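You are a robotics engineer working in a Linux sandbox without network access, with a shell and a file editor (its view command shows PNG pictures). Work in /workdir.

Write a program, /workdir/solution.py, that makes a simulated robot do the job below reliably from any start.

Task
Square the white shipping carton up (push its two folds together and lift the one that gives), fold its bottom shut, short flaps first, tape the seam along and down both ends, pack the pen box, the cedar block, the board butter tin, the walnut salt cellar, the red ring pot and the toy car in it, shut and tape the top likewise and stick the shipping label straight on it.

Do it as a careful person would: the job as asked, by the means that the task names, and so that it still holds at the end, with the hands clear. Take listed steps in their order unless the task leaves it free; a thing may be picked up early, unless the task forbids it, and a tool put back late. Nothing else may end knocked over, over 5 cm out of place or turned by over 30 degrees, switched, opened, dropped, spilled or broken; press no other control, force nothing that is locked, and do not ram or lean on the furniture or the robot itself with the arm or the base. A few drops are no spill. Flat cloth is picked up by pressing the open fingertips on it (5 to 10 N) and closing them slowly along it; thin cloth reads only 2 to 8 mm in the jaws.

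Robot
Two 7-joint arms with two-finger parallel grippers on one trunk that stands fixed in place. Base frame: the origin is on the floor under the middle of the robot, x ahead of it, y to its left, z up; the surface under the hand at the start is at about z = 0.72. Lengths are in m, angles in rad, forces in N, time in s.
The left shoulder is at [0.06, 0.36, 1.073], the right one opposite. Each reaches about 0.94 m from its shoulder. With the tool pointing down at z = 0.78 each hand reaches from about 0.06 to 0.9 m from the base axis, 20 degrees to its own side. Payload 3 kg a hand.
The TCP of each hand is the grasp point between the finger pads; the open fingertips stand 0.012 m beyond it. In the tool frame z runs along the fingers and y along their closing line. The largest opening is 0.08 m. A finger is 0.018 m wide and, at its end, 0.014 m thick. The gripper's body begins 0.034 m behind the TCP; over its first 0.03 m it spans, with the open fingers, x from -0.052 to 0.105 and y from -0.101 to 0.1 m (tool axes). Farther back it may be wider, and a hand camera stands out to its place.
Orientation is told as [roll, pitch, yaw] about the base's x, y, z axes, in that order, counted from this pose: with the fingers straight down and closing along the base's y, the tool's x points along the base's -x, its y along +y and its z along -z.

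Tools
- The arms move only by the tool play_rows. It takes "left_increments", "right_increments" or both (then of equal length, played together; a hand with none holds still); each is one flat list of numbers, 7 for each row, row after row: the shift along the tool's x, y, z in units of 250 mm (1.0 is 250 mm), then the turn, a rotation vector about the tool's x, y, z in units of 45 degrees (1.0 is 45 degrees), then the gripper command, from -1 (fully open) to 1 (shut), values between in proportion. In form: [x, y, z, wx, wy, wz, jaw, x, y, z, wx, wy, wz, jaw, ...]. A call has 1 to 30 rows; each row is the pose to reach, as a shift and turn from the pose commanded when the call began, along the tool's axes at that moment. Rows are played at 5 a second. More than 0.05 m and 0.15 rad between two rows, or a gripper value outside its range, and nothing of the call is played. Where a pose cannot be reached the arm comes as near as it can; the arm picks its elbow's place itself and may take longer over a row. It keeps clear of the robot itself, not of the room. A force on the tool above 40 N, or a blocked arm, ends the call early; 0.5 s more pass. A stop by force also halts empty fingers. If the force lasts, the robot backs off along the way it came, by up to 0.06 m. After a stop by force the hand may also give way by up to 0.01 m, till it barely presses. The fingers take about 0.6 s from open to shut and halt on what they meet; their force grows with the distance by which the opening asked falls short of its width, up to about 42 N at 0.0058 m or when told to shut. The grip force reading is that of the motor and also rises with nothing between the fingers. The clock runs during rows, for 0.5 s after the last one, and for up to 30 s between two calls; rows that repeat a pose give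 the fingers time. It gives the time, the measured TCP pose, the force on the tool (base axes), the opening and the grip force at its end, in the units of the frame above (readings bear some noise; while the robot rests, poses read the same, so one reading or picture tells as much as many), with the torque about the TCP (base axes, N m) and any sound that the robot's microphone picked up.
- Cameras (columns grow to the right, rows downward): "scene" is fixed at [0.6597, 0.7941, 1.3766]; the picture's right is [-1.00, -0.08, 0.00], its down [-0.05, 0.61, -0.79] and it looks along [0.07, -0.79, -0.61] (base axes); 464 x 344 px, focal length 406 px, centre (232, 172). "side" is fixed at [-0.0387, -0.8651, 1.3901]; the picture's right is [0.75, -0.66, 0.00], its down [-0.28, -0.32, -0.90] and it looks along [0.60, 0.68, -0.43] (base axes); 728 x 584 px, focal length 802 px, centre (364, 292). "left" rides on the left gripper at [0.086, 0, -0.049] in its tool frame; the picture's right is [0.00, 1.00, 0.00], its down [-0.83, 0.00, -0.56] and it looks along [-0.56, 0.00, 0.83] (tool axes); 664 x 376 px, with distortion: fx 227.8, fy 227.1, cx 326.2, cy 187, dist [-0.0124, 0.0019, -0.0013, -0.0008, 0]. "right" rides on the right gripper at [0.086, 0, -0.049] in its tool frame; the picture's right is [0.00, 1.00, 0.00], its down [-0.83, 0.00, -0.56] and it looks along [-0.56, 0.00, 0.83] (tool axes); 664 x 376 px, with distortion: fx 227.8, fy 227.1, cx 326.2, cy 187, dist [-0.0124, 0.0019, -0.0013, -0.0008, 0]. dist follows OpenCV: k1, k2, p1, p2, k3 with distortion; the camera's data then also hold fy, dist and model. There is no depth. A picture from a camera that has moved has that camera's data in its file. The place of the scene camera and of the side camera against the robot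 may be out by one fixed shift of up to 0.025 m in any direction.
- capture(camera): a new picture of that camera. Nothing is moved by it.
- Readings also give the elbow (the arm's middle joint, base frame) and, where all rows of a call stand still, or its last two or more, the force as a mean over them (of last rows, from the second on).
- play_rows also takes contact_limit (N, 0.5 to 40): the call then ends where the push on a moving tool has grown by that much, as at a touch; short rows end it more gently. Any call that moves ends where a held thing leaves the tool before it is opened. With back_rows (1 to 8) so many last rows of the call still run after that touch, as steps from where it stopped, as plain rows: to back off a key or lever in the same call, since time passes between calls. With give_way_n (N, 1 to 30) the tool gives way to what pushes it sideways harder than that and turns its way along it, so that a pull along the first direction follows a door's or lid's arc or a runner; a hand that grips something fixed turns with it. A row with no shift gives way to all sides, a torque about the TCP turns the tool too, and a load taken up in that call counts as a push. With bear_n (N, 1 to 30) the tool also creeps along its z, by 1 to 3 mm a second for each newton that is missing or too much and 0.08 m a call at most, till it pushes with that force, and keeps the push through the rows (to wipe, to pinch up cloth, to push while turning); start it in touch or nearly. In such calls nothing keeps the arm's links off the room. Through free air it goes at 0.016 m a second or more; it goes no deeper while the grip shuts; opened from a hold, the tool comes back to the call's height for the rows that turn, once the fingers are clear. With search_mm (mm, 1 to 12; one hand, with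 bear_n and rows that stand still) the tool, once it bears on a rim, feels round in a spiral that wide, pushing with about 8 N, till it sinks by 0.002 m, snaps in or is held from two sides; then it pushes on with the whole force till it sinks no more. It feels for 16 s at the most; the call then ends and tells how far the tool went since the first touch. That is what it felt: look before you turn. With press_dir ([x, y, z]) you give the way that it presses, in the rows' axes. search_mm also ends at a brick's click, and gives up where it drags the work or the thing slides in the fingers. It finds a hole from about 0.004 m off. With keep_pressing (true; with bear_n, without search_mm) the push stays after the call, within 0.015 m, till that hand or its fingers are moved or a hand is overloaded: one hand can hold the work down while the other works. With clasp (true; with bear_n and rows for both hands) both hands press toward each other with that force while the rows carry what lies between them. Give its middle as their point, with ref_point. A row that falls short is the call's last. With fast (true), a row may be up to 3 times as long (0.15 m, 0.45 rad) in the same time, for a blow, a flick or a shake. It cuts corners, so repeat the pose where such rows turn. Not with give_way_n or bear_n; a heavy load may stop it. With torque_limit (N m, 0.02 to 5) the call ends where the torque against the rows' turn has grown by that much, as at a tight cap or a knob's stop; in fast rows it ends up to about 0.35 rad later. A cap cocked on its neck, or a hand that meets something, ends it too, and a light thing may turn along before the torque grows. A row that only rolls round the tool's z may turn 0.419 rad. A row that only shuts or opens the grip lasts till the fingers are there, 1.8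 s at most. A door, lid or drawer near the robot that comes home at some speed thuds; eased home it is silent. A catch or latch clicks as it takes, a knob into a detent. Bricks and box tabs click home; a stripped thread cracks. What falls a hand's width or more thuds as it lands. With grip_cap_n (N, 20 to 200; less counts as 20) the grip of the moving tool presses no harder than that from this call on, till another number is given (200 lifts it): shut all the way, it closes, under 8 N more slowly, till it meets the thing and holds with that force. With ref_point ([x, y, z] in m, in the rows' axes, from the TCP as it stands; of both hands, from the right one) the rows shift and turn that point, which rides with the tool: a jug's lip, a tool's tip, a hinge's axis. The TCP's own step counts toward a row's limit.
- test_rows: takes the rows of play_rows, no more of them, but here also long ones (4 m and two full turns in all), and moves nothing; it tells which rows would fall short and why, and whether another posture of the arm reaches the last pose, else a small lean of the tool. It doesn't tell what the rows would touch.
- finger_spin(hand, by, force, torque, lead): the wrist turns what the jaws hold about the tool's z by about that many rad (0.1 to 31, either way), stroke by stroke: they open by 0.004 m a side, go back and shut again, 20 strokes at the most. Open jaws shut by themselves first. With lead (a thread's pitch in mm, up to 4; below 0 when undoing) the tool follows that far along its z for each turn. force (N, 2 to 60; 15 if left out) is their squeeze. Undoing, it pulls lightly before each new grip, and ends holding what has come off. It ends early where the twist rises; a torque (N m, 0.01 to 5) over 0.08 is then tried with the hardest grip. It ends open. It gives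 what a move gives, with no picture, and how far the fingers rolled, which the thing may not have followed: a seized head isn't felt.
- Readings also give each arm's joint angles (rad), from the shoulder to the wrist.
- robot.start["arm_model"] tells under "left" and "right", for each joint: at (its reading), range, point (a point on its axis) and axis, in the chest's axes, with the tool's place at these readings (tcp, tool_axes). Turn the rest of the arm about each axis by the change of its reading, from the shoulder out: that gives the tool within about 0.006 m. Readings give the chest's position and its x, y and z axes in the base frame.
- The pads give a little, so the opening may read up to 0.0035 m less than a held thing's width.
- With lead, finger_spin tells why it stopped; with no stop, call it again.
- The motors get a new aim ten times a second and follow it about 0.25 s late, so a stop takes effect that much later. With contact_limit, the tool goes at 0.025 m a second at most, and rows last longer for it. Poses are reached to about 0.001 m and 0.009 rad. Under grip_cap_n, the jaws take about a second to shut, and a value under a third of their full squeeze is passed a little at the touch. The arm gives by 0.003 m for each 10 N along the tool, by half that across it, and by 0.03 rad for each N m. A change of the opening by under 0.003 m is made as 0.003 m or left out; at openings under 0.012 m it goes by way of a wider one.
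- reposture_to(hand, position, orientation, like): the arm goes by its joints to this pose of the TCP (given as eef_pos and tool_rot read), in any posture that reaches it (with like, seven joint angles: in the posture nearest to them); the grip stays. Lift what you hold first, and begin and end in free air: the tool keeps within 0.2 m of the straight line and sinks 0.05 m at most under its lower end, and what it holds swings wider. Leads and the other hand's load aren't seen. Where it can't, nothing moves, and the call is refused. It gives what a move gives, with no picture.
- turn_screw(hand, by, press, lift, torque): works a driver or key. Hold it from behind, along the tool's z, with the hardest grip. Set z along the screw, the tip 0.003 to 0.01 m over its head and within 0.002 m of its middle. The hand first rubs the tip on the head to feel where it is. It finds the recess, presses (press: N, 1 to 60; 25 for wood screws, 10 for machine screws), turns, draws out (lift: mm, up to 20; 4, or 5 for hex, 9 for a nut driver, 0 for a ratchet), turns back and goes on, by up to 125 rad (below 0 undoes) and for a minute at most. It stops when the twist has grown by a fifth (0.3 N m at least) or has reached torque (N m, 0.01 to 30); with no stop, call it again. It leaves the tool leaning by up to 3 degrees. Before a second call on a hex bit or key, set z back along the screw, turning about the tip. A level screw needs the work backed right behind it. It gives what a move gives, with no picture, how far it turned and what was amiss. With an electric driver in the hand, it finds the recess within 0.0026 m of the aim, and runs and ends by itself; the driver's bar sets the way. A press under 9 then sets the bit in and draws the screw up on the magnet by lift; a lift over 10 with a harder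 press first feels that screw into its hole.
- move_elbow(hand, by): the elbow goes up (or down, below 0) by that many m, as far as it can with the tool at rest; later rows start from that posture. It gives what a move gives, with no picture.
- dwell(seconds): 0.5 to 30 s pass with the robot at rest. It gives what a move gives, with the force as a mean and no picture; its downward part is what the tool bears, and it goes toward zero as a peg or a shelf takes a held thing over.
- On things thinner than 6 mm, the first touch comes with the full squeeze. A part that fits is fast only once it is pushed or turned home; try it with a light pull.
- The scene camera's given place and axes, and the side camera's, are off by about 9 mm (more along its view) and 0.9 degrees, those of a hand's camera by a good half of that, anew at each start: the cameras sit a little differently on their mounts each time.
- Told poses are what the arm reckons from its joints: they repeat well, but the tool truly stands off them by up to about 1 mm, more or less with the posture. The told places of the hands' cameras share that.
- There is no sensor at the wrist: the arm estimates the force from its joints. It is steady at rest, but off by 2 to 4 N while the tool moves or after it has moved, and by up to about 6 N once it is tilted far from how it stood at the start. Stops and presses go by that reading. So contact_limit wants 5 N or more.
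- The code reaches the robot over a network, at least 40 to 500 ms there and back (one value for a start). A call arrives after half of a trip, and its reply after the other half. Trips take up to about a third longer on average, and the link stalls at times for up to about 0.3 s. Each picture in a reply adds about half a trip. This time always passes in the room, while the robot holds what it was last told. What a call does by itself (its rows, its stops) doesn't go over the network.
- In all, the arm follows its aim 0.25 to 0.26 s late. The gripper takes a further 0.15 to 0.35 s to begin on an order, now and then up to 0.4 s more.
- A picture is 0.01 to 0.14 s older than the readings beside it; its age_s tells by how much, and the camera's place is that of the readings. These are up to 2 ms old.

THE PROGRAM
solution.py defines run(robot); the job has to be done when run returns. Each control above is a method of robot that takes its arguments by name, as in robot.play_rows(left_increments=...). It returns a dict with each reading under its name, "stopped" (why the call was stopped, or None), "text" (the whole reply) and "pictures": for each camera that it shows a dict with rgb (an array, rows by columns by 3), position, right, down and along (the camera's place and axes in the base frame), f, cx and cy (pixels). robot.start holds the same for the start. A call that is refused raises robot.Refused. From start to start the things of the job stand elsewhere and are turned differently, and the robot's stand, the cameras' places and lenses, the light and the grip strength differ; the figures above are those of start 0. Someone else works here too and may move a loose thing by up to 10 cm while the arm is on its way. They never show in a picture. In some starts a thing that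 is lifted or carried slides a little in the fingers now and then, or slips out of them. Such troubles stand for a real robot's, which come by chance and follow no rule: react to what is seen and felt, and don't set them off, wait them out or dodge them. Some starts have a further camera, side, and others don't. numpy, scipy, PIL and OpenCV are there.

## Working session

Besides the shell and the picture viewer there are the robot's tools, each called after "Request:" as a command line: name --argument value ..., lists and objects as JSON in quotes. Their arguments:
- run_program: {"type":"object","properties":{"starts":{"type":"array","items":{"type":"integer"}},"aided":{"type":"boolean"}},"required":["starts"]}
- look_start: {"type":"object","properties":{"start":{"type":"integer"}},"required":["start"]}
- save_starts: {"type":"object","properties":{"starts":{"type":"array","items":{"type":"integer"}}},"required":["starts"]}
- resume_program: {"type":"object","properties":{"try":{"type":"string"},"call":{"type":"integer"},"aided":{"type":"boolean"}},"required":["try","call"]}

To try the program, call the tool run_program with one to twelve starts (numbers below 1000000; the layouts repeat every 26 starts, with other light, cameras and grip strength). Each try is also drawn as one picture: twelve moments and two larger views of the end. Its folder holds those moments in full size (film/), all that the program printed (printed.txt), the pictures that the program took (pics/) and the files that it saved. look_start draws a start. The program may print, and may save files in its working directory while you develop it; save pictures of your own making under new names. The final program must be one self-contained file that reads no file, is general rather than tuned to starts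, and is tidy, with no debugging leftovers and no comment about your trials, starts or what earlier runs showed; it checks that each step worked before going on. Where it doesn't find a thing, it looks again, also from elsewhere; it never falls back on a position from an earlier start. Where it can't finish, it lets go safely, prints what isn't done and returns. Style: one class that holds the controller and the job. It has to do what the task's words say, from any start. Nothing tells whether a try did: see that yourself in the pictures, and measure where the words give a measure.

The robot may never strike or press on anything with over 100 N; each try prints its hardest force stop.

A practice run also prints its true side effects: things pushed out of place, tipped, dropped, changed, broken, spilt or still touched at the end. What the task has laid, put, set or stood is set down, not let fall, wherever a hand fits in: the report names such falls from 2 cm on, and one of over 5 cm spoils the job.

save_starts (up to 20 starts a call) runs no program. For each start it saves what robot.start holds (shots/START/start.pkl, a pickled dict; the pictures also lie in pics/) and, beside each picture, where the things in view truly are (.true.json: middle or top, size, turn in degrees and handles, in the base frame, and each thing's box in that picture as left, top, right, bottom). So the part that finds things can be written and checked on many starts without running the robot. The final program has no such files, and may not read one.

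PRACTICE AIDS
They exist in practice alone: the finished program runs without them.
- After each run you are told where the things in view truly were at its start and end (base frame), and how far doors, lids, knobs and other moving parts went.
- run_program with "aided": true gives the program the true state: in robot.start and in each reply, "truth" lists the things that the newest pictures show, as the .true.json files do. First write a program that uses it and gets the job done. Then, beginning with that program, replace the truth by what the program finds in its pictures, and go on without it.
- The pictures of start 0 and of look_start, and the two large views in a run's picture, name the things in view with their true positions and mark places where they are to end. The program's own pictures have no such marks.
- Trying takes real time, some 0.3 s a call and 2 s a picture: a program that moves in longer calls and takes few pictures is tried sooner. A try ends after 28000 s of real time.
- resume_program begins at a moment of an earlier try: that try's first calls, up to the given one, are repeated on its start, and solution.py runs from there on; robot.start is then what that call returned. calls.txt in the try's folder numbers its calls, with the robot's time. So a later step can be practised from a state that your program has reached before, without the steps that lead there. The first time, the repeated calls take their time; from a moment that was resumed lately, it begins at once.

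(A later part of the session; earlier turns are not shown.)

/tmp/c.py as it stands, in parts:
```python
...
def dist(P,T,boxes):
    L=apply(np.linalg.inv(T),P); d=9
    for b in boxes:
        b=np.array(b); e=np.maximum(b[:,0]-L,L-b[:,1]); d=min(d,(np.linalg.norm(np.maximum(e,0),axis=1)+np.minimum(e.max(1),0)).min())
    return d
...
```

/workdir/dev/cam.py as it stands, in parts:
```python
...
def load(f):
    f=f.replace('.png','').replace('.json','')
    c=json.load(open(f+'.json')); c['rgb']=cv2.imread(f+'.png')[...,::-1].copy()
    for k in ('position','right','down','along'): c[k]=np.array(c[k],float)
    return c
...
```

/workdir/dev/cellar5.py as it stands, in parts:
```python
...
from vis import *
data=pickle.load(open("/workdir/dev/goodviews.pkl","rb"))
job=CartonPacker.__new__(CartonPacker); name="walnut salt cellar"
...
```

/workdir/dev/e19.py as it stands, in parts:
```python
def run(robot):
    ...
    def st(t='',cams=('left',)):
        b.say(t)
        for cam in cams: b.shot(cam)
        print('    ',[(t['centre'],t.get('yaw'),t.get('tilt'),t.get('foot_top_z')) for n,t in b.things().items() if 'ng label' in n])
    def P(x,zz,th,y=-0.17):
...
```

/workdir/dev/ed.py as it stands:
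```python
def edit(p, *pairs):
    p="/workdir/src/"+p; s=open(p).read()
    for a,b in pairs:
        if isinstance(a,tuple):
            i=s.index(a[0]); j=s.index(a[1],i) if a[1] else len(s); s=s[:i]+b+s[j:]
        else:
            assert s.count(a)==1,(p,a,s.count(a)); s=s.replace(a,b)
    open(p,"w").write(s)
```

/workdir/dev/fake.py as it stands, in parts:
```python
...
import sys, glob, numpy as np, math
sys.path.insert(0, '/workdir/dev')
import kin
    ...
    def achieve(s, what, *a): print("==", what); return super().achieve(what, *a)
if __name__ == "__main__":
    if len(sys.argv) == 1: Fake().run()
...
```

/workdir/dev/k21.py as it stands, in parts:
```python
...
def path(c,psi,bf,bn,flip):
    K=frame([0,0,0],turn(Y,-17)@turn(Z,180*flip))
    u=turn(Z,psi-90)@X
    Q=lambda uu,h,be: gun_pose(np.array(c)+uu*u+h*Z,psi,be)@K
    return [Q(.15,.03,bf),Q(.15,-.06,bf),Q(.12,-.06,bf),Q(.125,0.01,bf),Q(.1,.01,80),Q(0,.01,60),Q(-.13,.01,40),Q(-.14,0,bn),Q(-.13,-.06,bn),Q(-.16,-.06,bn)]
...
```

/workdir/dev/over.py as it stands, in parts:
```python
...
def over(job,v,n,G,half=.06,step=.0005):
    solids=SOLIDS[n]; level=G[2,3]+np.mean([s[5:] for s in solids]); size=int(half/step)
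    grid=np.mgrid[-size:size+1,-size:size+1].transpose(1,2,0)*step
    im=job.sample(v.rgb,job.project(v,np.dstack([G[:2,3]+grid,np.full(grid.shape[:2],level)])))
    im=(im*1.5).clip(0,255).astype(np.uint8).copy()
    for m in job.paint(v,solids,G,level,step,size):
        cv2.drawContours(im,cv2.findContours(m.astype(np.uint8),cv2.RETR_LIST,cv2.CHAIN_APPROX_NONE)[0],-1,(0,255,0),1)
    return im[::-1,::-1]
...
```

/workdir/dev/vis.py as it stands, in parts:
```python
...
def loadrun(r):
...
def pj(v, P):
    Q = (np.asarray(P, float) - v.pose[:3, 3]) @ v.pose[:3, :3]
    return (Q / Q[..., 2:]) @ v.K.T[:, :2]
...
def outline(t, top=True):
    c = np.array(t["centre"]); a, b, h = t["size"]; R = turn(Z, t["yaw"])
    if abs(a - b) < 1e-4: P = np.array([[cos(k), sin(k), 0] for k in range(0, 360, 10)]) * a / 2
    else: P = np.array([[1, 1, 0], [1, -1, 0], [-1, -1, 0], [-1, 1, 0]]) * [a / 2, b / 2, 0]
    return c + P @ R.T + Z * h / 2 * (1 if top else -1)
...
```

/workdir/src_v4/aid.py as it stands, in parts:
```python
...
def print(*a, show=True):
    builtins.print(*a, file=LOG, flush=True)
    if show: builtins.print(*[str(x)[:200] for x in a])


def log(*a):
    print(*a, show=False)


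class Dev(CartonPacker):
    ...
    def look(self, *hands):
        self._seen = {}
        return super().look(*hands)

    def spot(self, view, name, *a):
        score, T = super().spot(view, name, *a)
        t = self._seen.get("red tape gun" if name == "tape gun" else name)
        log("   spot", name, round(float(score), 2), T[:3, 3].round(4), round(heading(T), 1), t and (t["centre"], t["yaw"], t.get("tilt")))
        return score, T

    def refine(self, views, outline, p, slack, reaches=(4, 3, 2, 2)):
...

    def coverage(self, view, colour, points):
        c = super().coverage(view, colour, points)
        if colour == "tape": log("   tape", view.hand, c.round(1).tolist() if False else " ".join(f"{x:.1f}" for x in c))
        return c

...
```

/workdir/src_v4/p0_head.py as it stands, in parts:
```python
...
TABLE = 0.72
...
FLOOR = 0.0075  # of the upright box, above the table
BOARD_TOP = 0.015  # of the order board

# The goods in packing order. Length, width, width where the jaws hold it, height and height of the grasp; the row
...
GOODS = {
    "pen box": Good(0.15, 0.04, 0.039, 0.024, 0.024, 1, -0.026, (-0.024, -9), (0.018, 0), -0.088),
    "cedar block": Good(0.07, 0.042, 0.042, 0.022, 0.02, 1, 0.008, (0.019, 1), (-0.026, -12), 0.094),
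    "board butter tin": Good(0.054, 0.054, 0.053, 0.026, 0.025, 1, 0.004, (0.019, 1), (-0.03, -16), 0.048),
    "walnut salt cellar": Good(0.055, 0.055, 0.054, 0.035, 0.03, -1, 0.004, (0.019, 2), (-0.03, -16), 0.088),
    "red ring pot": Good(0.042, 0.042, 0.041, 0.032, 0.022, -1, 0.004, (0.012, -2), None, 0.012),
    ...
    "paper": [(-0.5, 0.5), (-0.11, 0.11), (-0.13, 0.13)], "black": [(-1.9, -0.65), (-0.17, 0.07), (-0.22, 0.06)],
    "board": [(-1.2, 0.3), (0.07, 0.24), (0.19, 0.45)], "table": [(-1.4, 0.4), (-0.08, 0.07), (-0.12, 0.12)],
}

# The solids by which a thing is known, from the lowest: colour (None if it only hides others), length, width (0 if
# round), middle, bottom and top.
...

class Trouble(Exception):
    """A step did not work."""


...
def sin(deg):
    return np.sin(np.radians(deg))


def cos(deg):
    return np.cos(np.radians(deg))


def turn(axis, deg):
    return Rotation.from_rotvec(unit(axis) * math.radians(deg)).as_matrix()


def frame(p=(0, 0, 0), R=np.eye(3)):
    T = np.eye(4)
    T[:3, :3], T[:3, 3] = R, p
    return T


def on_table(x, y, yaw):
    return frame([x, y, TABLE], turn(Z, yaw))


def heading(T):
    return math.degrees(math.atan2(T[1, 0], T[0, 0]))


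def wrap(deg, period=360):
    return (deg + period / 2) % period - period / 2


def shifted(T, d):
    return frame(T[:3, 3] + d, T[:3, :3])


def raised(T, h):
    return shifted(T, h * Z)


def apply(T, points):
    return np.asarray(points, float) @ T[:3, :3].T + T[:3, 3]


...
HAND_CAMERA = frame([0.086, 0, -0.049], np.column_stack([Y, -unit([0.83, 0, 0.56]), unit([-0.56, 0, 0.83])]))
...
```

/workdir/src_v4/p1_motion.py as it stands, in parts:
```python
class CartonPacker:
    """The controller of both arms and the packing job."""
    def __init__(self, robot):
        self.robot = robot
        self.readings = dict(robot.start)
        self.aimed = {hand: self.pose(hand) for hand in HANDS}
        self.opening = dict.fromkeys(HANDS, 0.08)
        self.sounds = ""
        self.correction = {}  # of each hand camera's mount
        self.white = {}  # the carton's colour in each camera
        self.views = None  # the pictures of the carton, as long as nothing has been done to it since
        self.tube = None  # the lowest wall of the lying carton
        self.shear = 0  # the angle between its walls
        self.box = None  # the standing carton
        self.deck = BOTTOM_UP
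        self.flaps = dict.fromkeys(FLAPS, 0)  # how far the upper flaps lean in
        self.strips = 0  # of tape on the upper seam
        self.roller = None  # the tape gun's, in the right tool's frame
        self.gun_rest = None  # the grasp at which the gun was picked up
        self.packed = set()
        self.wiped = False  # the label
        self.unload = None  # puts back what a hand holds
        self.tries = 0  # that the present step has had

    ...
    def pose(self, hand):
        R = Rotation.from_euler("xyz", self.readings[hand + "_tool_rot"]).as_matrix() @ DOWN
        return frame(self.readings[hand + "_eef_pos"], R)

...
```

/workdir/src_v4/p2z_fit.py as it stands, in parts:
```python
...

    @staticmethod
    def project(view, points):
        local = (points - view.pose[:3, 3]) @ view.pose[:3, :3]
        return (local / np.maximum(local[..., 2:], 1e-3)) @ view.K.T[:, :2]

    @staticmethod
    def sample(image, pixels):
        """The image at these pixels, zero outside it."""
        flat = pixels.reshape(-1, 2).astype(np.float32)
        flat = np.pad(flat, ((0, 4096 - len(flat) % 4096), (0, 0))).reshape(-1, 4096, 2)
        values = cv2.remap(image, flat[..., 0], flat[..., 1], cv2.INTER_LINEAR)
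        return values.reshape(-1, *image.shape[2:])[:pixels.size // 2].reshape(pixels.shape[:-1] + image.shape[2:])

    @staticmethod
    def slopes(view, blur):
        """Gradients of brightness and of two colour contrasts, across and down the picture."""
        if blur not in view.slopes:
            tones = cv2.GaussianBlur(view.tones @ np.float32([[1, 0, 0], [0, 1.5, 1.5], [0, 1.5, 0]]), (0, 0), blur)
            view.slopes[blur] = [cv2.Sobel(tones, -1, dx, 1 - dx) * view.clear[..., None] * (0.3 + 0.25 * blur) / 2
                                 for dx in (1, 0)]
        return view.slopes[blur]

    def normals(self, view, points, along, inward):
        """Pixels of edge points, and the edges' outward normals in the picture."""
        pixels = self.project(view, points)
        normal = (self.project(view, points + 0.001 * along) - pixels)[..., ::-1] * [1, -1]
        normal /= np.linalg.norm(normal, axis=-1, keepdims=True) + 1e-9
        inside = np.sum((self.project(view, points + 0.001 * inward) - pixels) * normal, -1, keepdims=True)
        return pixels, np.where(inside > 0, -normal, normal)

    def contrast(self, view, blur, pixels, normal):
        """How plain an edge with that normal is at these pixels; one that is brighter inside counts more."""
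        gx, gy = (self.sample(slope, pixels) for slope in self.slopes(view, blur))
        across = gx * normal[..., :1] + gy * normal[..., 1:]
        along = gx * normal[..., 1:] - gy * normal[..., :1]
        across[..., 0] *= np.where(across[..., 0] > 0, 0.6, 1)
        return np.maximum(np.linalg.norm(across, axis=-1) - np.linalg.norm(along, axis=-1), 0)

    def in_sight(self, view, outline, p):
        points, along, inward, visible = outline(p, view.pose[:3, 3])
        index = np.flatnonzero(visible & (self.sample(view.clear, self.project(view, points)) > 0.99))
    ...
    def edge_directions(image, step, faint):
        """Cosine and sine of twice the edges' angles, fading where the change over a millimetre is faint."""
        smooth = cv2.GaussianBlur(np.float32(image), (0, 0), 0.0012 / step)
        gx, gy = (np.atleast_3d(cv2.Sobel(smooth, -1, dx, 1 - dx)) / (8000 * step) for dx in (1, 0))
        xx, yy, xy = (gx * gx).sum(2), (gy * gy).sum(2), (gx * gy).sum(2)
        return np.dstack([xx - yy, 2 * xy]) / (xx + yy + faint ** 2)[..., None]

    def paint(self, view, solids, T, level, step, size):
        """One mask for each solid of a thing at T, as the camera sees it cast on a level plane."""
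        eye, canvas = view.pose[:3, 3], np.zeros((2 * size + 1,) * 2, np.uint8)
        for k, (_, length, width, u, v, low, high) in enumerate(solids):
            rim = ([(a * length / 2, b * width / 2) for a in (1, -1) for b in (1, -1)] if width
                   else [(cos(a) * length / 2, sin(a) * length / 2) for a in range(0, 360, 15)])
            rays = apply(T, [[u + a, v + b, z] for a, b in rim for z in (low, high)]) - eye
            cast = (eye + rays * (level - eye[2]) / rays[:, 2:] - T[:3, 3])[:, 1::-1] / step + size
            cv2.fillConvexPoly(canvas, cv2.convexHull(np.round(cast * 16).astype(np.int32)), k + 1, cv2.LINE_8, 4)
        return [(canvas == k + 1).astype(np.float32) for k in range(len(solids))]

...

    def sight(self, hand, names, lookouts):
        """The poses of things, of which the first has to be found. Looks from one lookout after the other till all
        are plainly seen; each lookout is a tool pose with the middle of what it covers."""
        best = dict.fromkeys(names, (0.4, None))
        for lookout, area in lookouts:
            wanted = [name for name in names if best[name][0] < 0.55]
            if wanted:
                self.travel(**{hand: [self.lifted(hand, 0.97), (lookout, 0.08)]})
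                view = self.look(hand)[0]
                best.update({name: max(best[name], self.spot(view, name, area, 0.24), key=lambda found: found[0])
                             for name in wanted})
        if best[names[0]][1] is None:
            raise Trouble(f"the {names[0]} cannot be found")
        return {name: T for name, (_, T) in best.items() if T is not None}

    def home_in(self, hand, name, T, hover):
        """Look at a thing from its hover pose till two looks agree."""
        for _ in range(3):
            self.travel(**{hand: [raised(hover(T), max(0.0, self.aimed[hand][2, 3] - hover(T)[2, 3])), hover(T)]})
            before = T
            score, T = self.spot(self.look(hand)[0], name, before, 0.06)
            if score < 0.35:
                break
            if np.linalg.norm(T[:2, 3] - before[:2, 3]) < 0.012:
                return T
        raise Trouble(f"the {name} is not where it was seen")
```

View /workdir/v/m.png

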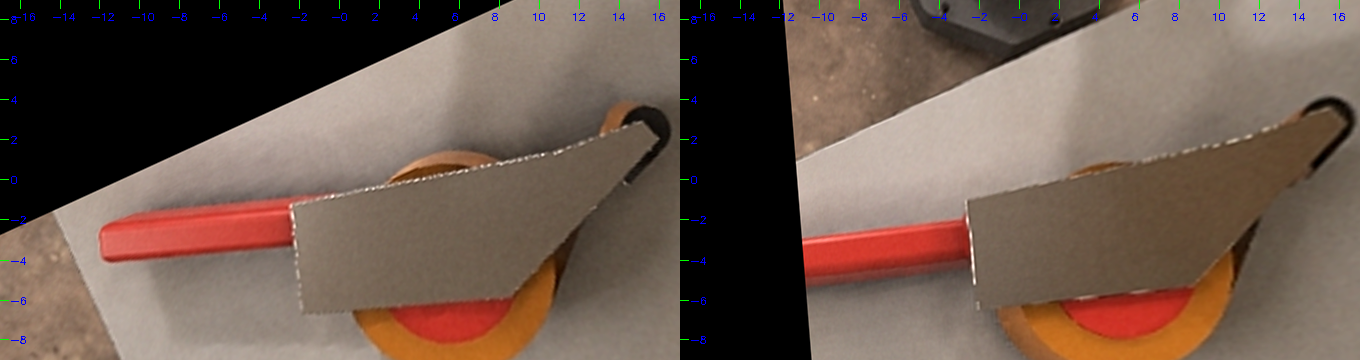

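```bash
cd /workdir; cat > /tmp/e.py <<'E'
import sys; sys.path.insert(0,'dev')
from ed import edit
edit("p0_head.py",
(("# The solids by which a thing is known","class Trouble"),
'''# The solids by which a thing is known: colour (None if it only hides others), length, width (0 if round), middle,
# bottom and top.
SOLIDS = {
    "pen box": [("green", 0.148, 0.037, 0, 0, 0, 0.025)],
    "cedar block": [("cedar", 0.023, 0.041, 0.0235, 0, 0, 0.022), ("cedar", 0.023, 0.041, -0.0235, 0, 0, 0.022),
                    (None, 0.024, 0.041, 0, 0, 0, 0.022)],
    "board butter tin": [("grey", 0.052, 0, 0, 0, 0, 0), (None, 0.054, 0, 0, 0, 0, 0.026),
                         ("yellow", 0.047, 0, 0, 0, 0.026, 0.026)],
    "walnut salt cellar": [("walnut", 0.051, 0, 0, 0, 0, 0.024), ("maple", 0.0545, 0, 0, 0, 0.024, 0.033)],
    "red ring pot": [("red", 0.04, 0, 0, 0, 0.004, 0.028)],
    "toy car": [("blue", 0.082, 0.025, 0, 0, 0.014, 0.018), ("blue", 0.041, 0.025, -0.0085, 0, 0.018, 0.032)],
    "tape gun": [(None, 0.125, 0.06, 0.0575, 0.017, 0, 0.003), ("red", 0.129, 0.018, -0.0545, 0, 0.015, 0.042),
                 ("red", 0.0735, 0, 0.071, 0.0265, 0.011, 0.011), ("tape", 0.108, 0, 0.072, 0.0265, 0.012, 0.054),
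                 ("red", 0.0735, 0, 0.071, 0.0265, 0.053, 0.053)],
    "shipping label": [("black", 0.12, 0.118, 0, 0.026, 0, 0.074), ("paper", 0.076, 0.115, 0, 0, 0.0755, 0.0755)],
}
# By how much a thing can have tipped over about its length in a fall, if it then looks different.
TIPS = {"pen box": [90], "cedar block": [90], "board butter tin": [180], "walnut salt cellar": [90, 180],
        "red ring pot": [90], "toy car": [90, 180], "tape gun": [180]}
Sighting = namedtuple("Sighting", "score pose tip")


'''),
('"table": [(-1.4','"grey": [(-1.4'),
("""        self.packed = set()
""","""        self.tips = dict.fromkeys(SOLIDS, 0)  # as the things were last seen
        self.packed = set()
"""))
edit("p2z_fit.py",
(("    def paint(self","    def coverage("),
'''    @staticmethod
    def hulls(name, tip):
        """The colour and the corners of each solid of a thing that lies tipped over by that angle."""
        hulls = []
        for colour, length, width, u, v, low, high in SOLIDS[name]:
            rim = ([(a * length / 2, b * width / 2) for a in (1, -1) for b in (1, -1)] if width
                   else [(cos(a) * length / 2, sin(a) * length / 2) for a in range(0, 360, 15)])
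            hulls.append((colour, np.array([[u + a, v + b, z] for a, b in rim for z in (low, high)])))
        top = max(corners[:, 2].max() for _, corners in hulls)
        middle = GOODS[name].width / 2 if tip == 90 else top / 2
        return [(colour, (corners - top / 2 * Z) @ turn(X, tip).T + middle * Z) for colour, corners in hulls]

    @staticmethod
    def paint(view, hulls, T, level, step, size):
        """The colour and mask of each solid of a thing at T, as the camera sees it cast on a level plane; the
        nearest comes last."""
        eye, canvas = view.pose[:3, 3], np.zeros((2 * size + 1,) * 2, np.uint8)
        solids = sorted(((colour, apply(T, corners) - eye) for colour, corners in hulls),
                        key=lambda solid: -np.linalg.norm(solid[1].mean(0)))
        for k, (_, rays) in enumerate(solids):
            cast = (eye + rays * (level - eye[2]) / rays[:, 2:] - T[:3, 3])[:, 1::-1] / step + size
            cv2.fillConvexPoly(canvas, cv2.convexHull(np.round(cast * 16).astype(np.int32)), k + 1, cv2.LINE_8, 4)
        return [(colour, (canvas == k + 1).astype(np.float32)) for k, (colour, _) in enumerate(solids)]

    def match(self, view, name, tip, T, reach, turns, step):
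        """The shift and turn of a thing from T at which its colours fit the picture best."""
        hulls, is_round = self.hulls(name, tip), not any(solid[2] for solid in SOLIDS[name])
        level = T[2, 3] + np.mean([corners[:, 2].mean() for _, corners in hulls])
        size = int((max(np.hypot(*corners.T[:2]).max() + np.ptp(corners[:, 2]) for _, corners in hulls) + 0.02) / step)
        steps = int(reach / step)
        grid = np.mgrid[-size - steps:size + steps + 1, -size - steps:size + steps + 1].transpose(1, 2, 0) * step
        pixels = self.project(view, np.dstack([T[:2, 3] + grid, np.full(grid.shape[:2], level)]))
        tones, clear = self.sample(view.tones, pixels) - self.white[view.hand], self.sample(view.clear, pixels)
        likeness = {colour: clear * self.likeness(tones, colour) for colour, _ in hulls if colour}
        edges = self.edge_directions(tones * [1, 2, 2], step, 0.015) * clear[..., None]
        best = Sighting(-1, T, tip)
        for angle in [0] if is_round and tip != 90 else turns:
            turned = frame(T[:3, 3], turn(Z, angle) @ T[:3, :3])
            masks, fits = self.paint(view, hulls, turned, level, step, size), []
            for colour in likeness:
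                mask = sum(mask for shown, mask in masks if shown == colour)
                core, halo = (cv2.GaussianBlur(mask, (0, 0), blur / step) for blur in (0.0015, 0.006))
                kernel = core - 0.7 * halo
                if mask.sum() * step ** 2 > 0.00005:
                    fits.append(cv2.matchTemplate(likeness[colour], kernel / np.sum(kernel * mask), cv2.TM_CCORR))
            score = np.mean(fits, 0)
            if is_round:  # it has to show its rim as well, or on its side its outline
                rim = self.edge_directions(sum(mask for _, mask in masks[0 if tip == 90 else -1:]), step, 1)
                score *= np.maximum(cv2.matchTemplate(edges, rim / np.linalg.norm(rim, axis=2).sum(), cv2.TM_CCORR), 0)
            i, j = np.unravel_index(score.argmax(), score.shape)
            if score[i, j] > best.score:
                best = Sighting(score[i, j], shifted(turned, step * np.array([i - steps, j - steps, 0])), tip)
        return best

'''),
(("    def spot(self","    def sight("),
'''    def levels(self, view, name, T):
        """The heights of what a thing at T may lie on, by the colours round it."""
        if name not in GOODS:
            return [TABLE]
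        ring = apply(T, [(GOODS[name].width / 2 + 0.015) * turn(Z, angle) @ X for angle in range(0, 360, 6)])
        shares = {TABLE: self.coverage(view, "grey", ring), TABLE + BOARD_TOP: self.coverage(view, "board", ring)}
        return [level for level, share in shares.items() if share >= 0.25 * max(shares.values())]

    def spot(self, view, name, near, reach):
        """The best sighting of a thing within reach of a pose. After a mishap a good may have tipped over."""
        sightings = []
        for tip in [0] + (TIPS.get(name, []) if self.tries or name not in GOODS else []):
            match = partial(self.match, view, name, tip)
            rough = match(near, reach, np.arange(0, 360, 10), 0.003).pose
            for level in self.levels(view, name, rough):
                fair = match(raised(rough, level - rough[2, 3]), 0.02, np.arange(-8, 9, 4), 0.0015).pose
                sightings.append(match(fair, 0.004, np.arange(-3, 3.1, 0.75), 0.0007))
        return max(sightings, key=lambda sighting: sighting.score * (0.9 if sighting.tip else 1))

'''),
("""        best = dict.fromkeys(names, (0.4, None))
""","""        best = dict.fromkeys(names, Sighting(0.4, None, 0))
"""),
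("if best[name][0] < 0.55]","if best[name].score < 0.55]"),
("key=lambda found: found[0])\n                             for name in wanted","key=lambda found: found.score)\n                             for name in wanted"),
("""        if best[names[0]][1] is None:
            raise Trouble(f"the {names[0]} cannot be found")
        return {name: T for name, (_, T) in best.items() if T is not None}
""","""        if best[names[0]].pose is None:
            raise Trouble(f"the {names[0]} cannot be found")
        self.tips.update({name: found.tip for name, found in best.items()})
        return {name: found.pose for name, found in best.items() if found.pose is not None}
"""),
("            score, T = self.spot(self.look(hand)[0], name, before, 0.06)","            score, T, self.tips[name] = self.spot(self.look(hand)[0], name, before, 0.06)"))
edit("aid.py",
("        score, T = super().spot(view, name, *a)\n","        found = score, T, tip = super().spot(view, name, *a)\n"),
("round(heading(T), 1), t and","round(heading(T), 1), f'tip{tip}', t and"),
("        return score, T\n","        return found\n"))
E
python3 /tmp/e.py; grep -n '"table"' src/*.py
cat > dev/tipeval.py <<'E'
import sys; sys.path.insert(0,'/workdir/dev')
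from vis import *
from multiprocessing import Pool
cv2.setNumThreads(1)
job=CartonPacker.__new__(CartonPacker)
def tones(v):
    r_, g_, b_ = np.log(v.rgb.astype(np.float32) + 12).transpose(2, 0, 1); return np.dstack([(r_ + g_ + b_) / 3, r_ - g_, g_ - b_])
D=pickle.load(open("/workdir/dev/tipped.pkl","rb"))
N=[dict(run=r,call=c,view=v,white={"left":w},T=TT,hover=close,step="") for r,c,v,w,t,close,TT in pickle.load(open("/workdir/dev/goodviews.pkl","rb"))]
def one(a):
    which,k,name,tries=a; d=(D if which=="D" else N)[k]; v=d["view"]; v.tones=tones(v); job.white=d["white"]; job.tries=tries
    t=d["T"].get(name); out=dict(name=name,run=d["run"][4:],call=d["call"],hover=d["hover"],k=k)
    if d["hover"]: c=apply(v.told@np.linalg.inv(HAND_CAMERA),[0,0,.06]); T=raised(on_table(c[0],c[1],-90),BOARD_TOP); reach=.06
    else: T=raised(on_table(.77,.22,-90),BOARD_TOP); reach=.24
    inview=t and job.sample(v.clear,job.project(v,np.array([t['centre']])))[0]>.9 and t['centre'][1]>(.08 if which=="N" else 0) and t["centre"][2]>.7
    if inview and math.dist(T[:2,3],t['centre'][:2])<(.035 if d["hover"] else .24):
        s=job.spot(v,name,T,reach); out.update(score=round(float(s.score),2),tip=s.tip,tilt=t.get("tilt",0),err=round(1000*math.dist(s.pose[:2,3],t["centre"][:2]),1),level=round(s.pose[2,3],3),foot=t["foot_top_z"][0])
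    clear=v.clear
    if t:
        c=np.array(t["centre"]); P=np.vstack([outline(t,True),outline(t,False)])
        if t.get("tilt",0)>20: P=c+(P-c)*1.35
        hull=cv2.convexHull(pj(v,P).clip(-2000,2000).astype(np.int32))
        m=np.zeros(clear.shape,np.uint8); cv2.fillConvexPoly(m,hull,1); v.clear=clear*(1-cv2.dilate(m,np.ones((5,5))))
        s=job.spot(v,name,T,reach); v.clear=clear; out.update(false=round(float(s.score),2),ftip=s.tip,fat=s.pose[:2,3].round(3).tolist())
    return out
def run(which,tries,every=1,names=GOODS):
    with Pool() as p: return p.map(one,[(which,k,n,tries) for k in range(0,len(D if which=="D" else N),every) for n in names],4)
def report(R):
    for name in GOODS:
      for hover in (False,True):
        A=[r for r in R if r["name"]==name and r["hover"]==hover and "score" in r]
        if not A: continue
        up=[r for r in A if r["tilt"]<20]; F=sorted([r for r in R if r["name"]==name and r["hover"]==hover and "false" in r],key=lambda r:-r["false"])
        print(name.split()[-1],"hover" if hover else "look",f"upright n={len(up)}", up and f"min {sorted(r['score'] for r in up)[:2]} maxerr {sorted(r['err'] for r in up)[-2:]} wrongtip {sum(r['tip']!=0 for r in up)} wronglevel {sum(abs(r['level']-r['foot'])>.008 for r in up)}",
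              "false",[(r["false"],r["ftip"],r["k"]) for r in F[:2]])
        T=[r for r in A if r["tilt"]>=20]
        if T: print("     tipped"," ".join(f"{r['tilt']}>{r['tip']}:{r['score']}/{r['err']:.0f}{'L' if abs(r['level']-r['foot'])>.008 else ''}" for r in T[::max(1,len(T)//10)]))
if __name__=="__main__":
    t=time.time(); R=run(sys.argv[1],int(sys.argv[2]),int(sys.argv[3])); pickle.dump(R,open("/tmp/R.pkl","wb")); report(R); print(len(N),time.time()-t)
E
nproc; OMP_NUM_THREADS=1 timeout 560 python3 dev/tipeval.py D 1 1
```

```text
src/p0_head.py:78:    "board": [(-1.2, 0.3), (0.07, 0.24), (0.19, 0.45)], "table": [(-1.4, 0.4), (-0.08, 0.07), (-0.12, 0.12)],
src/p2z_fit.py:324:            T[2, 3] = TABLE + BOARD_TOP * (self.coverage(view, "board", ring) > self.coverage(view, "table", ring))
2Traceback (most recent call last):
  File "/tmp/e.py", line 3, in <module>
    edit("p0_head.py",
    ~~~~^^^^^^^^^^^^^^
    (("# The solids by which a thing is known","class Trouble"),
    ^^^^^^^^^^^^^^^^^^^^^^^^^^^^^^^^^^^^^^^^^^^^^^^^^^^^^^^^^^^^
    ...<26 lines>...
            self.packed = set()
            ^^^^^^^^^^^^^^^^^^^
    """))
    ^^^^^
  File "/workdir/dev/ed.py", line 7, in edit
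    assert s.count(a)==1,(p,a,s.count(a)); s=s.replace(a,b)
           ^^^^^^^^^^^^^
AssertionError: ('/workdir/src/p0_head.py', '        self.packed = set()\n', 0)
multiprocessing.pool.RemoteTraceback: 
"""
Traceback (most recent call last):
  File "/workdir/dev/tipeval.py", line 17, in one
    s=job.spot(v,name,T,reach); out.update(score=round(float(s.score),2),tip=s.tip,tilt=t.get("tilt",0),err=round(1000*math.dist(s.pose[:2,3],t["centre"][:2]),1),level=round(s.pose[2,3],3),foot=t["foot_top_z"][0])
                                                             ^^^^^^^
AttributeError: 'tuple' object has no attribute 'score'
"""

The above exception was the direct cause of the following exception:

Traceback (most recent call last):
  File "/workdir/dev/tipeval.py", line 39, in <module>
    t=time.time(); R=run(sys.argv[1],int(sys.argv[2]),int(sys.argv[3])); pickle.dump(R,open("/tmp/R.pkl","wb")); report(R); print(len(N),time.time()-t)
                     ~~~^^^^^^^^^^^^^^^^^^^^^^^^^^^^^^^^^^^^^^^^^^^^^^^
  File "/workdir/dev/tipeval.py", line 27, in run
    with Pool() as p: return p.map(one,[(which,k,n,tries) for k in range(0,len(D if which=="D" else N),every) for n in names],4)
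                             ~~~~~^^^^^^^^^^^^^^^^^^^^^^^^^^^^^^^^^^^^^^^^^^^^^^^^^^^^^^^^^^^^^^^^^^^^^^^^^^^^^^^^^^^^^^^^^^^^^^
AttributeError: 'tuple' object has no attribute 'score'
```

```bash
cd /workdir; python3 - <<'E'
s=open('/tmp/e.py').read()
s=s.replace('''\'"grey": [(-1.4\'),
("""        self.packed''','''\'"grey": [(-1.4\'))
edit("p1_motion.py",
("""        self.packed''')
s=s.replace("key=lambda solid: -np.linalg.norm(solid[1].mean(0)))","key=lambda solid: -np.linalg.norm(solid[1].mean(0) * [1, 1, 10]))")
s=s.replace("nearest comes last.","highest comes last, and of equal ones the nearest.")
open('/tmp/e.py','w').write(s)
E
python3 /tmp/e.py; OMP_NUM_THREADS=1 timeout 570 python3 dev/tipeval.py D 1 1 2>&1 | tail -30
```

```text
box look upright n=45 min [0.4, 0.66] maxerr [7.9, 7.9] wrongtip 0 wronglevel 6 false [(0.05, 0, 5), (0.05, 90, 6)]
     tipped 170>0:0.98/4 170>0:0.98/4 170>0:0.98/4 170>0:0.99/4 170>0:0.98/4 90>90:0.93/0 90>90:0.93/0 90>90:0.92/0 90>90:0.92/0 90>90:0.93/0 90>90:0.92/0 90>90:0.92/0 180>0:0.99/0 180>0:0.99/0 180>0:0.99/0 180>0:0.99/0 180>0:0.99/0 180>0:0.99/0 180>0:0.99/0
box hover upright n=6 min [0.45, 0.5] maxerr [3.3, 3.4] wrongtip 0 wronglevel 0 false [(0.05, 0, 12), (0.03, 0, 13)]
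     tipped 90>0:0.83/12 90>90:0.94/2 180>0:1.0/0 180>0:0.99/1
block look upright n=29 min [0.85, 0.86] maxerr [2.1, 2.1] wrongtip 0 wronglevel 0 false [(0.25, 0, 113), (0.23, 0, 108)]
     tipped 164>0:0.73/8 164>0:0.73/8 180>0:0.82/10L 90>90:0.71/21L 90>90:0.72/20L 180>0:0.91/0 180>0:0.91/0 90>90:0.85/1 90>90:0.84/0 180>0:0.9/1 180>0:0.9/1 180>0:0.9/1
block hover upright n=2 min [0.83, 0.86] maxerr [0.8, 1.2] wrongtip 0 wronglevel 0 false [(0.29, 0, 81), (0.22, 0, 75)]
     tipped 164>0:0.74/7 164>0:0.72/6 180>90:0.77/3L 180>0:0.66/25L 90>90:0.68/17L 90>90:0.7/13L 180>0:0.85/2 180>0:0.87/2 90>90:0.85/2 90>90:0.77/1 180>0:0.84/2 180>0:0.89/1
tin look upright n=12 min [0.95, 0.95] maxerr [2.0, 2.3] wrongtip 0 wronglevel 0 false [(0.4, 180, 76), (0.4, 180, 94)]
tin hover upright n=0 [] false [(0.35, 180, 13), (0.33, 180, 156)]
     tipped 180>180:0.73/1 180>180:0.68/1
cellar look upright n=17 min [0.64, 0.67] maxerr [2.1, 2.5] wrongtip 0 wronglevel 0 false [(0.5, 180, 116), (0.49, 180, 113)]
     tipped 89>90:0.83/1L 89>90:0.82/1L 89>90:0.83/1L 89>90:0.64/4 89>90:0.65/4 89>90:0.63/3 89>90:0.65/4 89>90:0.64/4 89>90:0.65/4 89>90:0.63/4 89>90:0.66/4 89>90:0.65/4
cellar hover upright n=2 min [0.79, 0.84] maxerr [2.6, 2.8] wrongtip 0 wronglevel 0 false [(0.31, 0, 88), (0.28, 0, 85)]
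     tipped 89>90:0.74/1L 89>90:0.83/1L
pot look upright n=6 min [0.93, 0.93] maxerr [1.6, 2.6] wrongtip 0 wronglevel 0 false [(0.0, 0, 0), (0.0, 0, 1)]
     tipped 90>0:0.78/14 90>0:0.78/14 90>0:0.77/14 90>0:0.77/14 90>0:0.78/14 91>90:0.64/4 91>90:0.65/4 91>0:0.43/4 91>90:0.92/4 91>0:0.68/4L 91>90:0.77/3L
pot hover upright n=0 [] false [(0.0, 0, 8), (0.0, 0, 9)]
     tipped 91>0:0.73/3 91>0:0.68/4 91>90:0.87/3L 91>90:0.94/6L
car look upright n=18 min [0.85, 0.87] maxerr [5.5, 11.5] wrongtip 1 wronglevel 0 false [(0.0, 0, 0), (0.0, 0, 1)]
     tipped 117>0:0.57/3 117>0:0.56/4 117>90:0.74/11 117>0:0.67/2 90>90:0.67/12 90>90:0.67/12 117>0:0.74/2L 117>0:0.73/3L 117>0:0.73/3L 90>0:0.58/2 90>0:0.59/2 90>0:0.63/10 90>0:0.63/10
car hover upright n=2 min [0.95, 0.95] maxerr [4.7, 5.4] wrongtip 0 wronglevel 0 false [(0.0, 0, 8), (0.0, 0, 9)]
     tipped 117>0:0.55/5 117>0:0.53/6 90>0:0.58/3 90>0:0.67/1 117>0:0.92/9L 117>0:0.93/6L 90>0:0.65/1 90>0:0.77/3 90>0:0.66/2 90>0:0.63/1 90>0:0.67/2 90>0:0.74/6
207 159.2760455608368
```

```bash
cd /workdir; cat > /tmp/e.py <<'E'
import sys; sys.path.insert(0,'dev')
from ed import edit
edit("p2z_fit.py",
("key=lambda sighting: sighting.score * (0.9 if sighting.tip else 1))","key=lambda sighting: sighting.score)"),
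("            score = np.mean(fits, 0)\n","            score = np.mean(fits, 0) * (0.9 if tip else 1)\n"))
E
python3 /tmp/e.py; OMP_NUM_THREADS=1 timeout 570 python3 dev/tipeval.py N 0 1 2>&1 | tail -30;  OMP_NUM_THREADS=1 timeout 400 python3 dev/tipeval.py N 1 1 2>&1 | tail -30
```

```text
box look upright n=86 min [0.81, 0.84] maxerr [3.0, 3.0] wrongtip 0 wronglevel 0 false [(0.46, 0, 76), (0.46, 0, 83)]
box hover upright n=9 min [0.8, 0.86] maxerr [3.5, 3.7] wrongtip 0 wronglevel 0 false [(0.06, 0, 168), (0.04, 0, 39)]
block look upright n=85 min [0.77, 0.78] maxerr [2.3, 2.3] wrongtip 0 wronglevel 0 false [(0.23, 0, 84), (0.22, 0, 77)]
block hover upright n=8 min [0.8, 0.81] maxerr [2.7, 12.6] wrongtip 0 wronglevel 1 false [(0.36, 0, 80), (0.33, 0, 72)]
tin look upright n=83 min [0.91, 0.91] maxerr [3.0, 3.0] wrongtip 0 wronglevel 0 false [(0.01, 0, 119), (0.01, 0, 123)]
tin hover upright n=13 min [0.92, 0.92] maxerr [2.9, 3.3] wrongtip 0 wronglevel 0 false [(0.0, 0, 1), (0.0, 0, 3)]
cellar look upright n=91 min [0.64, 0.66] maxerr [4.3, 4.3] wrongtip 0 wronglevel 0 false [(0.33, 0, 177), (0.33, 0, 180)]
cellar hover upright n=14 min [0.83, 0.84] maxerr [1.9, 2.1] wrongtip 0 wronglevel 0 false [(0.31, 0, 53), (0.3, 0, 104)]
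pot look upright n=105 min [0.85, 0.86] maxerr [2.8, 2.9] wrongtip 0 wronglevel 0 false [(0.0, 0, 0), (0.0, 0, 2)]
pot hover upright n=6 min [0.92, 0.92] maxerr [0.9, 1.4] wrongtip 0 wronglevel 0 false [(0.01, 0, 126), (0.01, 0, 146)]
car look upright n=106 min [0.93, 0.93] maxerr [3.8, 3.8] wrongtip 0 wronglevel 3 false [(0.0, 0, 0), (0.0, 0, 2)]
car hover upright n=8 min [0.9, 0.97] maxerr [2.6, 3.4] wrongtip 0 wronglevel 0 false [(0.0, 0, 1), (0.0, 0, 3)]
207 68.30275583267212
box look upright n=86 min [0.81, 0.84] maxerr [3.0, 3.0] wrongtip 0 wronglevel 0 false [(0.46, 0, 76), (0.46, 0, 83)]
box hover upright n=9 min [0.8, 0.86] maxerr [3.5, 3.7] wrongtip 0 wronglevel 0 false [(0.12, 90, 61), (0.06, 0, 168)]
block look upright n=85 min [0.77, 0.78] maxerr [2.3, 2.3] wrongtip 0 wronglevel 0 false [(0.23, 0, 84), (0.22, 0, 77)]
block hover upright n=8 min [0.8, 0.81] maxerr [2.7, 12.6] wrongtip 0 wronglevel 1 false [(0.36, 0, 80), (0.33, 0, 72)]
tin look upright n=83 min [0.91, 0.91] maxerr [3.0, 3.0] wrongtip 0 wronglevel 0 false [(0.33, 180, 46), (0.33, 180, 107)]
tin hover upright n=13 min [0.92, 0.92] maxerr [2.9, 3.3] wrongtip 0 wronglevel 0 false [(0.24, 180, 170), (0.24, 180, 198)]
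cellar look upright n=91 min [0.64, 0.66] maxerr [4.3, 4.3] wrongtip 0 wronglevel 0 false [(0.33, 0, 177), (0.33, 0, 180)]
cellar hover upright n=14 min [0.83, 0.84] maxerr [1.9, 2.1] wrongtip 0 wronglevel 0 false [(0.31, 0, 53), (0.3, 0, 104)]
pot look upright n=105 min [0.85, 0.86] maxerr [2.8, 2.9] wrongtip 0 wronglevel 0 false [(0.0, 0, 0), (0.0, 0, 2)]
pot hover upright n=6 min [0.92, 0.92] maxerr [0.9, 1.4] wrongtip 0 wronglevel 0 false [(0.01, 0, 126), (0.01, 0, 146)]
car look upright n=106 min [0.93, 0.93] maxerr [3.8, 3.8] wrongtip 0 wronglevel 3 false [(0.0, 0, 0), (0.0, 0, 2)]
car hover upright n=8 min [0.9, 0.97] maxerr [2.6, 3.4] wrongtip 0 wronglevel 0 false [(0.01, 90, 201), (0.0, 90, 1)]
207 267.9769616127014
```

```bash
cd /workdir; cat > /tmp/e.py <<'E'
import sys; sys.path.insert(0,'dev')
from ed import edit
edit("p0_head.py",
('''    "tape gun": [(None''','''    "order board": [("board", *BOARD_SIZE, 0, 0, BOARD_TOP, BOARD_TOP)],
    "tape gun": [(None'''),
("BOARD_TOP = 0.015  # of the order board\n","BOARD_SIZE, BOARD_TOP = (0.19, 0.31), 0.015  # of the order board\n"))
edit("p1_motion.py",("        self.tips = dict","        self.board = None  # the order board\n        self.tips = dict"))
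edit("p2z_fit.py",
(("    def levels(self","    def sight("),
'''    def spot(self, view, name, near, reach):
        """The best sighting of a thing within reach of a pose. After a mishap a good may have tipped over."""
        sightings = []
        for tip in [0] + (TIPS.get(name, []) if self.tries or name not in GOODS else []):
            match = partial(self.match, view, name, tip)
            T = match(frame([*near[:2, 3], TABLE + BOARD_TOP * (name in GOODS)], near[:3, :3]), reach,
                      np.arange(0, 360, 10), 0.003).pose
            if name in GOODS and any(2 * np.abs(apply(np.linalg.inv(self.board), T[:3, 3])[:2]) > BOARD_SIZE):
                T = raised(T, -BOARD_TOP)
            T = match(T, 0.02, np.arange(-8, 9, 4), 0.0015).pose
            sightings.append(match(T, 0.004, np.arange(-3, 3.1, 0.75), 0.0007))
        return max(sightings, key=lambda sighting: sighting.score)

'''))
E
python3 /tmp/e.py; cat > /tmp/a.py <<'E'
exec(open('/workdir/dev/vis.py').read())
import os
for d in sorted(glob.glob("/workdir/runs/06[4589]_*")):
    r=os.path.basename(d)
    try: job,V=loadrun(r)
    except Exception as e: print(r,e); continue
    job.tries=0
    B=next((o["T"]["order board"] for o in V if "order board" in o["T"]),None)
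    W=[o for o in V if o["view"].hand=="left" and "pack" in o["step"] and abs(o["tool"]["left"][2,3]-.98)<.005]
    out=[]
    for o in W[:1]+W[-1:]:
        t=time.time(); s=job.spot(o["view"],"order board",on_table(.77,.22,-90),.24)
        out.append(f"{s.score:.2f} {B and ((s.pose[:2,3]-B['centre'][:2])*1000).round().tolist()} {B and round(wrap(heading(s.pose)-B['yaw'],180),1)}")
    print(r[4:],out,round(time.time()-t,1))
E
python3 /tmp/a.py
```

```text
start0 ['0.60 [-1.0, -1.0] 0.0', '0.84 [-1.0, 0.0] 0.0'] 0.3
start4 ['0.60 [-1.0, -1.0] 0.0', '0.84 [-0.0, -1.0] 0.0'] 0.2
start7 ['0.57 [8.0, 1.0] 0.8', '0.81 [6.0, 0.0] 0.0'] 0.3
start1 ['0.57 [-1.0, -2.0] -0.7', '0.87 [-1.0, -1.0] -0.7'] 0.3
start3 ['0.59 [-0.0, 2.0] 0.5', '0.93 [-1.0, 2.0] 0.5'] 0.2
start5 ['0.57 [-2.0, 0.0] 0.8', '0.92 [-2.0, 0.0] 0.0'] 0.3
start6 ['0.52 [13.0, -2.0] -0.2', '0.86 [0.0, -1.0] -0.2'] 0.2
start8 ['0.59 [-1.0, -1.0] -0.5', '0.88 [-2.0, -1.0] -0.5'] 0.3
start35 ['0.53 [1.0, -1.0] 0.0', '0.93 [1.0, -1.0] 0.0'] 0.3
start26 ['0.55 [3.0, -1.0] 0.0', '0.89 [5.0, -1.0] 0.0'] 0.2
start27 ['0.57 [-1.0, -1.0] 0.0', '0.92 [-2.0, -1.0] 0.0'] 0.3
start28 ['0.58 [4.0, -1.0] 0.0', '0.91 [3.0, -1.0] 0.0'] 0.2
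start29 ['0.56 [-0.0, 1.0] 0.5', '0.93 [-1.0, 1.0] 0.5'] 0.3
start30 ['0.57 [1.0, 0.0] 0.0', '0.93 [1.0, -1.0] 0.0'] 0.3
start31 ['0.55 [-2.0, 0.0] 0.8', '0.92 [-2.0, 0.0] 0.8'] 0.3
start32 ['0.53 [20.0, -1.0] -0.2', '0.86 [1.0, 0.0] -0.2'] 0.3
start33 ['0.58 [1.0, 1.0] 0.0', '0.93 [1.0, 0.0] 0.0'] 0.3
start34 ['0.58 [1.0, -1.0] -0.5', '0.93 [1.0, -1.0] -0.5'] 0.3
start36 ['0.57 [3.0, 0.0] 0.0', '0.92 [1.0, -1.0] 0.0'] 0.3
start37 ['0.57 [-0.0, -1.0] 0.0', '0.93 [-0.0, -1.0] 0.0'] 0.3
start38 ['0.57 [-0.0, 0.0] 0.8', '0.92 [-1.0, 0.0] 0.0'] 0.3
```

```bash
cd /workdir; ls; wc -l src/*.py; cat build.py
```

```text
__pycache__
build.py
dev
exp
mk.sh
mont.py
pics
runs
shots
solution.py
src
src_old
src_v2
src_v3
src_v4
start0
v
  125 src/aid.py
  184 src/p0_head.py
  165 src/p1_motion.py
   42 src/p2_vision.py
  370 src/p2z_fit.py
  151 src/p3_job.py
   70 src/p4_job.py
  156 src/p5_job.py
  164 src/p6_job.py
  128 src/p7_job.py
    4 src/p9_run.py
 1559 total
#!/usr/bin/env python3
"""build.py [--final] [-r RUN[:START] FIRST] [-l LAST] [-c CODE | -x FILE] [-k HOOKFILE]   (steps by number)"""
import sys, glob, base64, pickle
a = sys.argv[1:]
src = "".join(open(f).read() for f in sorted(glob.glob("/workdir/src/p[0-8]*.py")))
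if "--final" in a:
    src += open("/workdir/src/p9_run.py").read()
else:
    state = first = last = None
    if "-r" in a:
        run, first = a[a.index("-r") + 1:a.index("-r") + 3]; first = int(first)
        d = glob.glob(f"/workdir/runs/{int(run.split(':')[0]):03d}_start" + (run.split(':')[1] if ':' in run else '*'))[0]
        raw = open(f"{d}/state_{a[a.index('-s') + 1] if '-s' in a else first}.pkl", "rb").read(); state = base64.b64encode(raw).decode()
        print("resume", d.split("/")[-1], "call", pickle.loads(raw)["calls"])
    if "-l" in a: last = int(a[a.index("-l") + 1])
    hook = open(a[a.index("-k") + 1]).read() if "-k" in a else ""
    src += open("/workdir/src/aid.py").read() + f"\nSTATE, FIRST, LAST, HOOK = {state!r}, {first!r}, {last!r}, {hook!r}\n"
    code = a[a.index('-c') + 1] if '-c' in a else open(a[a.index('-x') + 1]).read() if '-x' in a else ''
    src += f"CODE, ONLY = {code!r}, {'-x' in a}\n"
compile(src, "solution.py", "exec")
open("/workdir/solution.py", "w").write(src)
```

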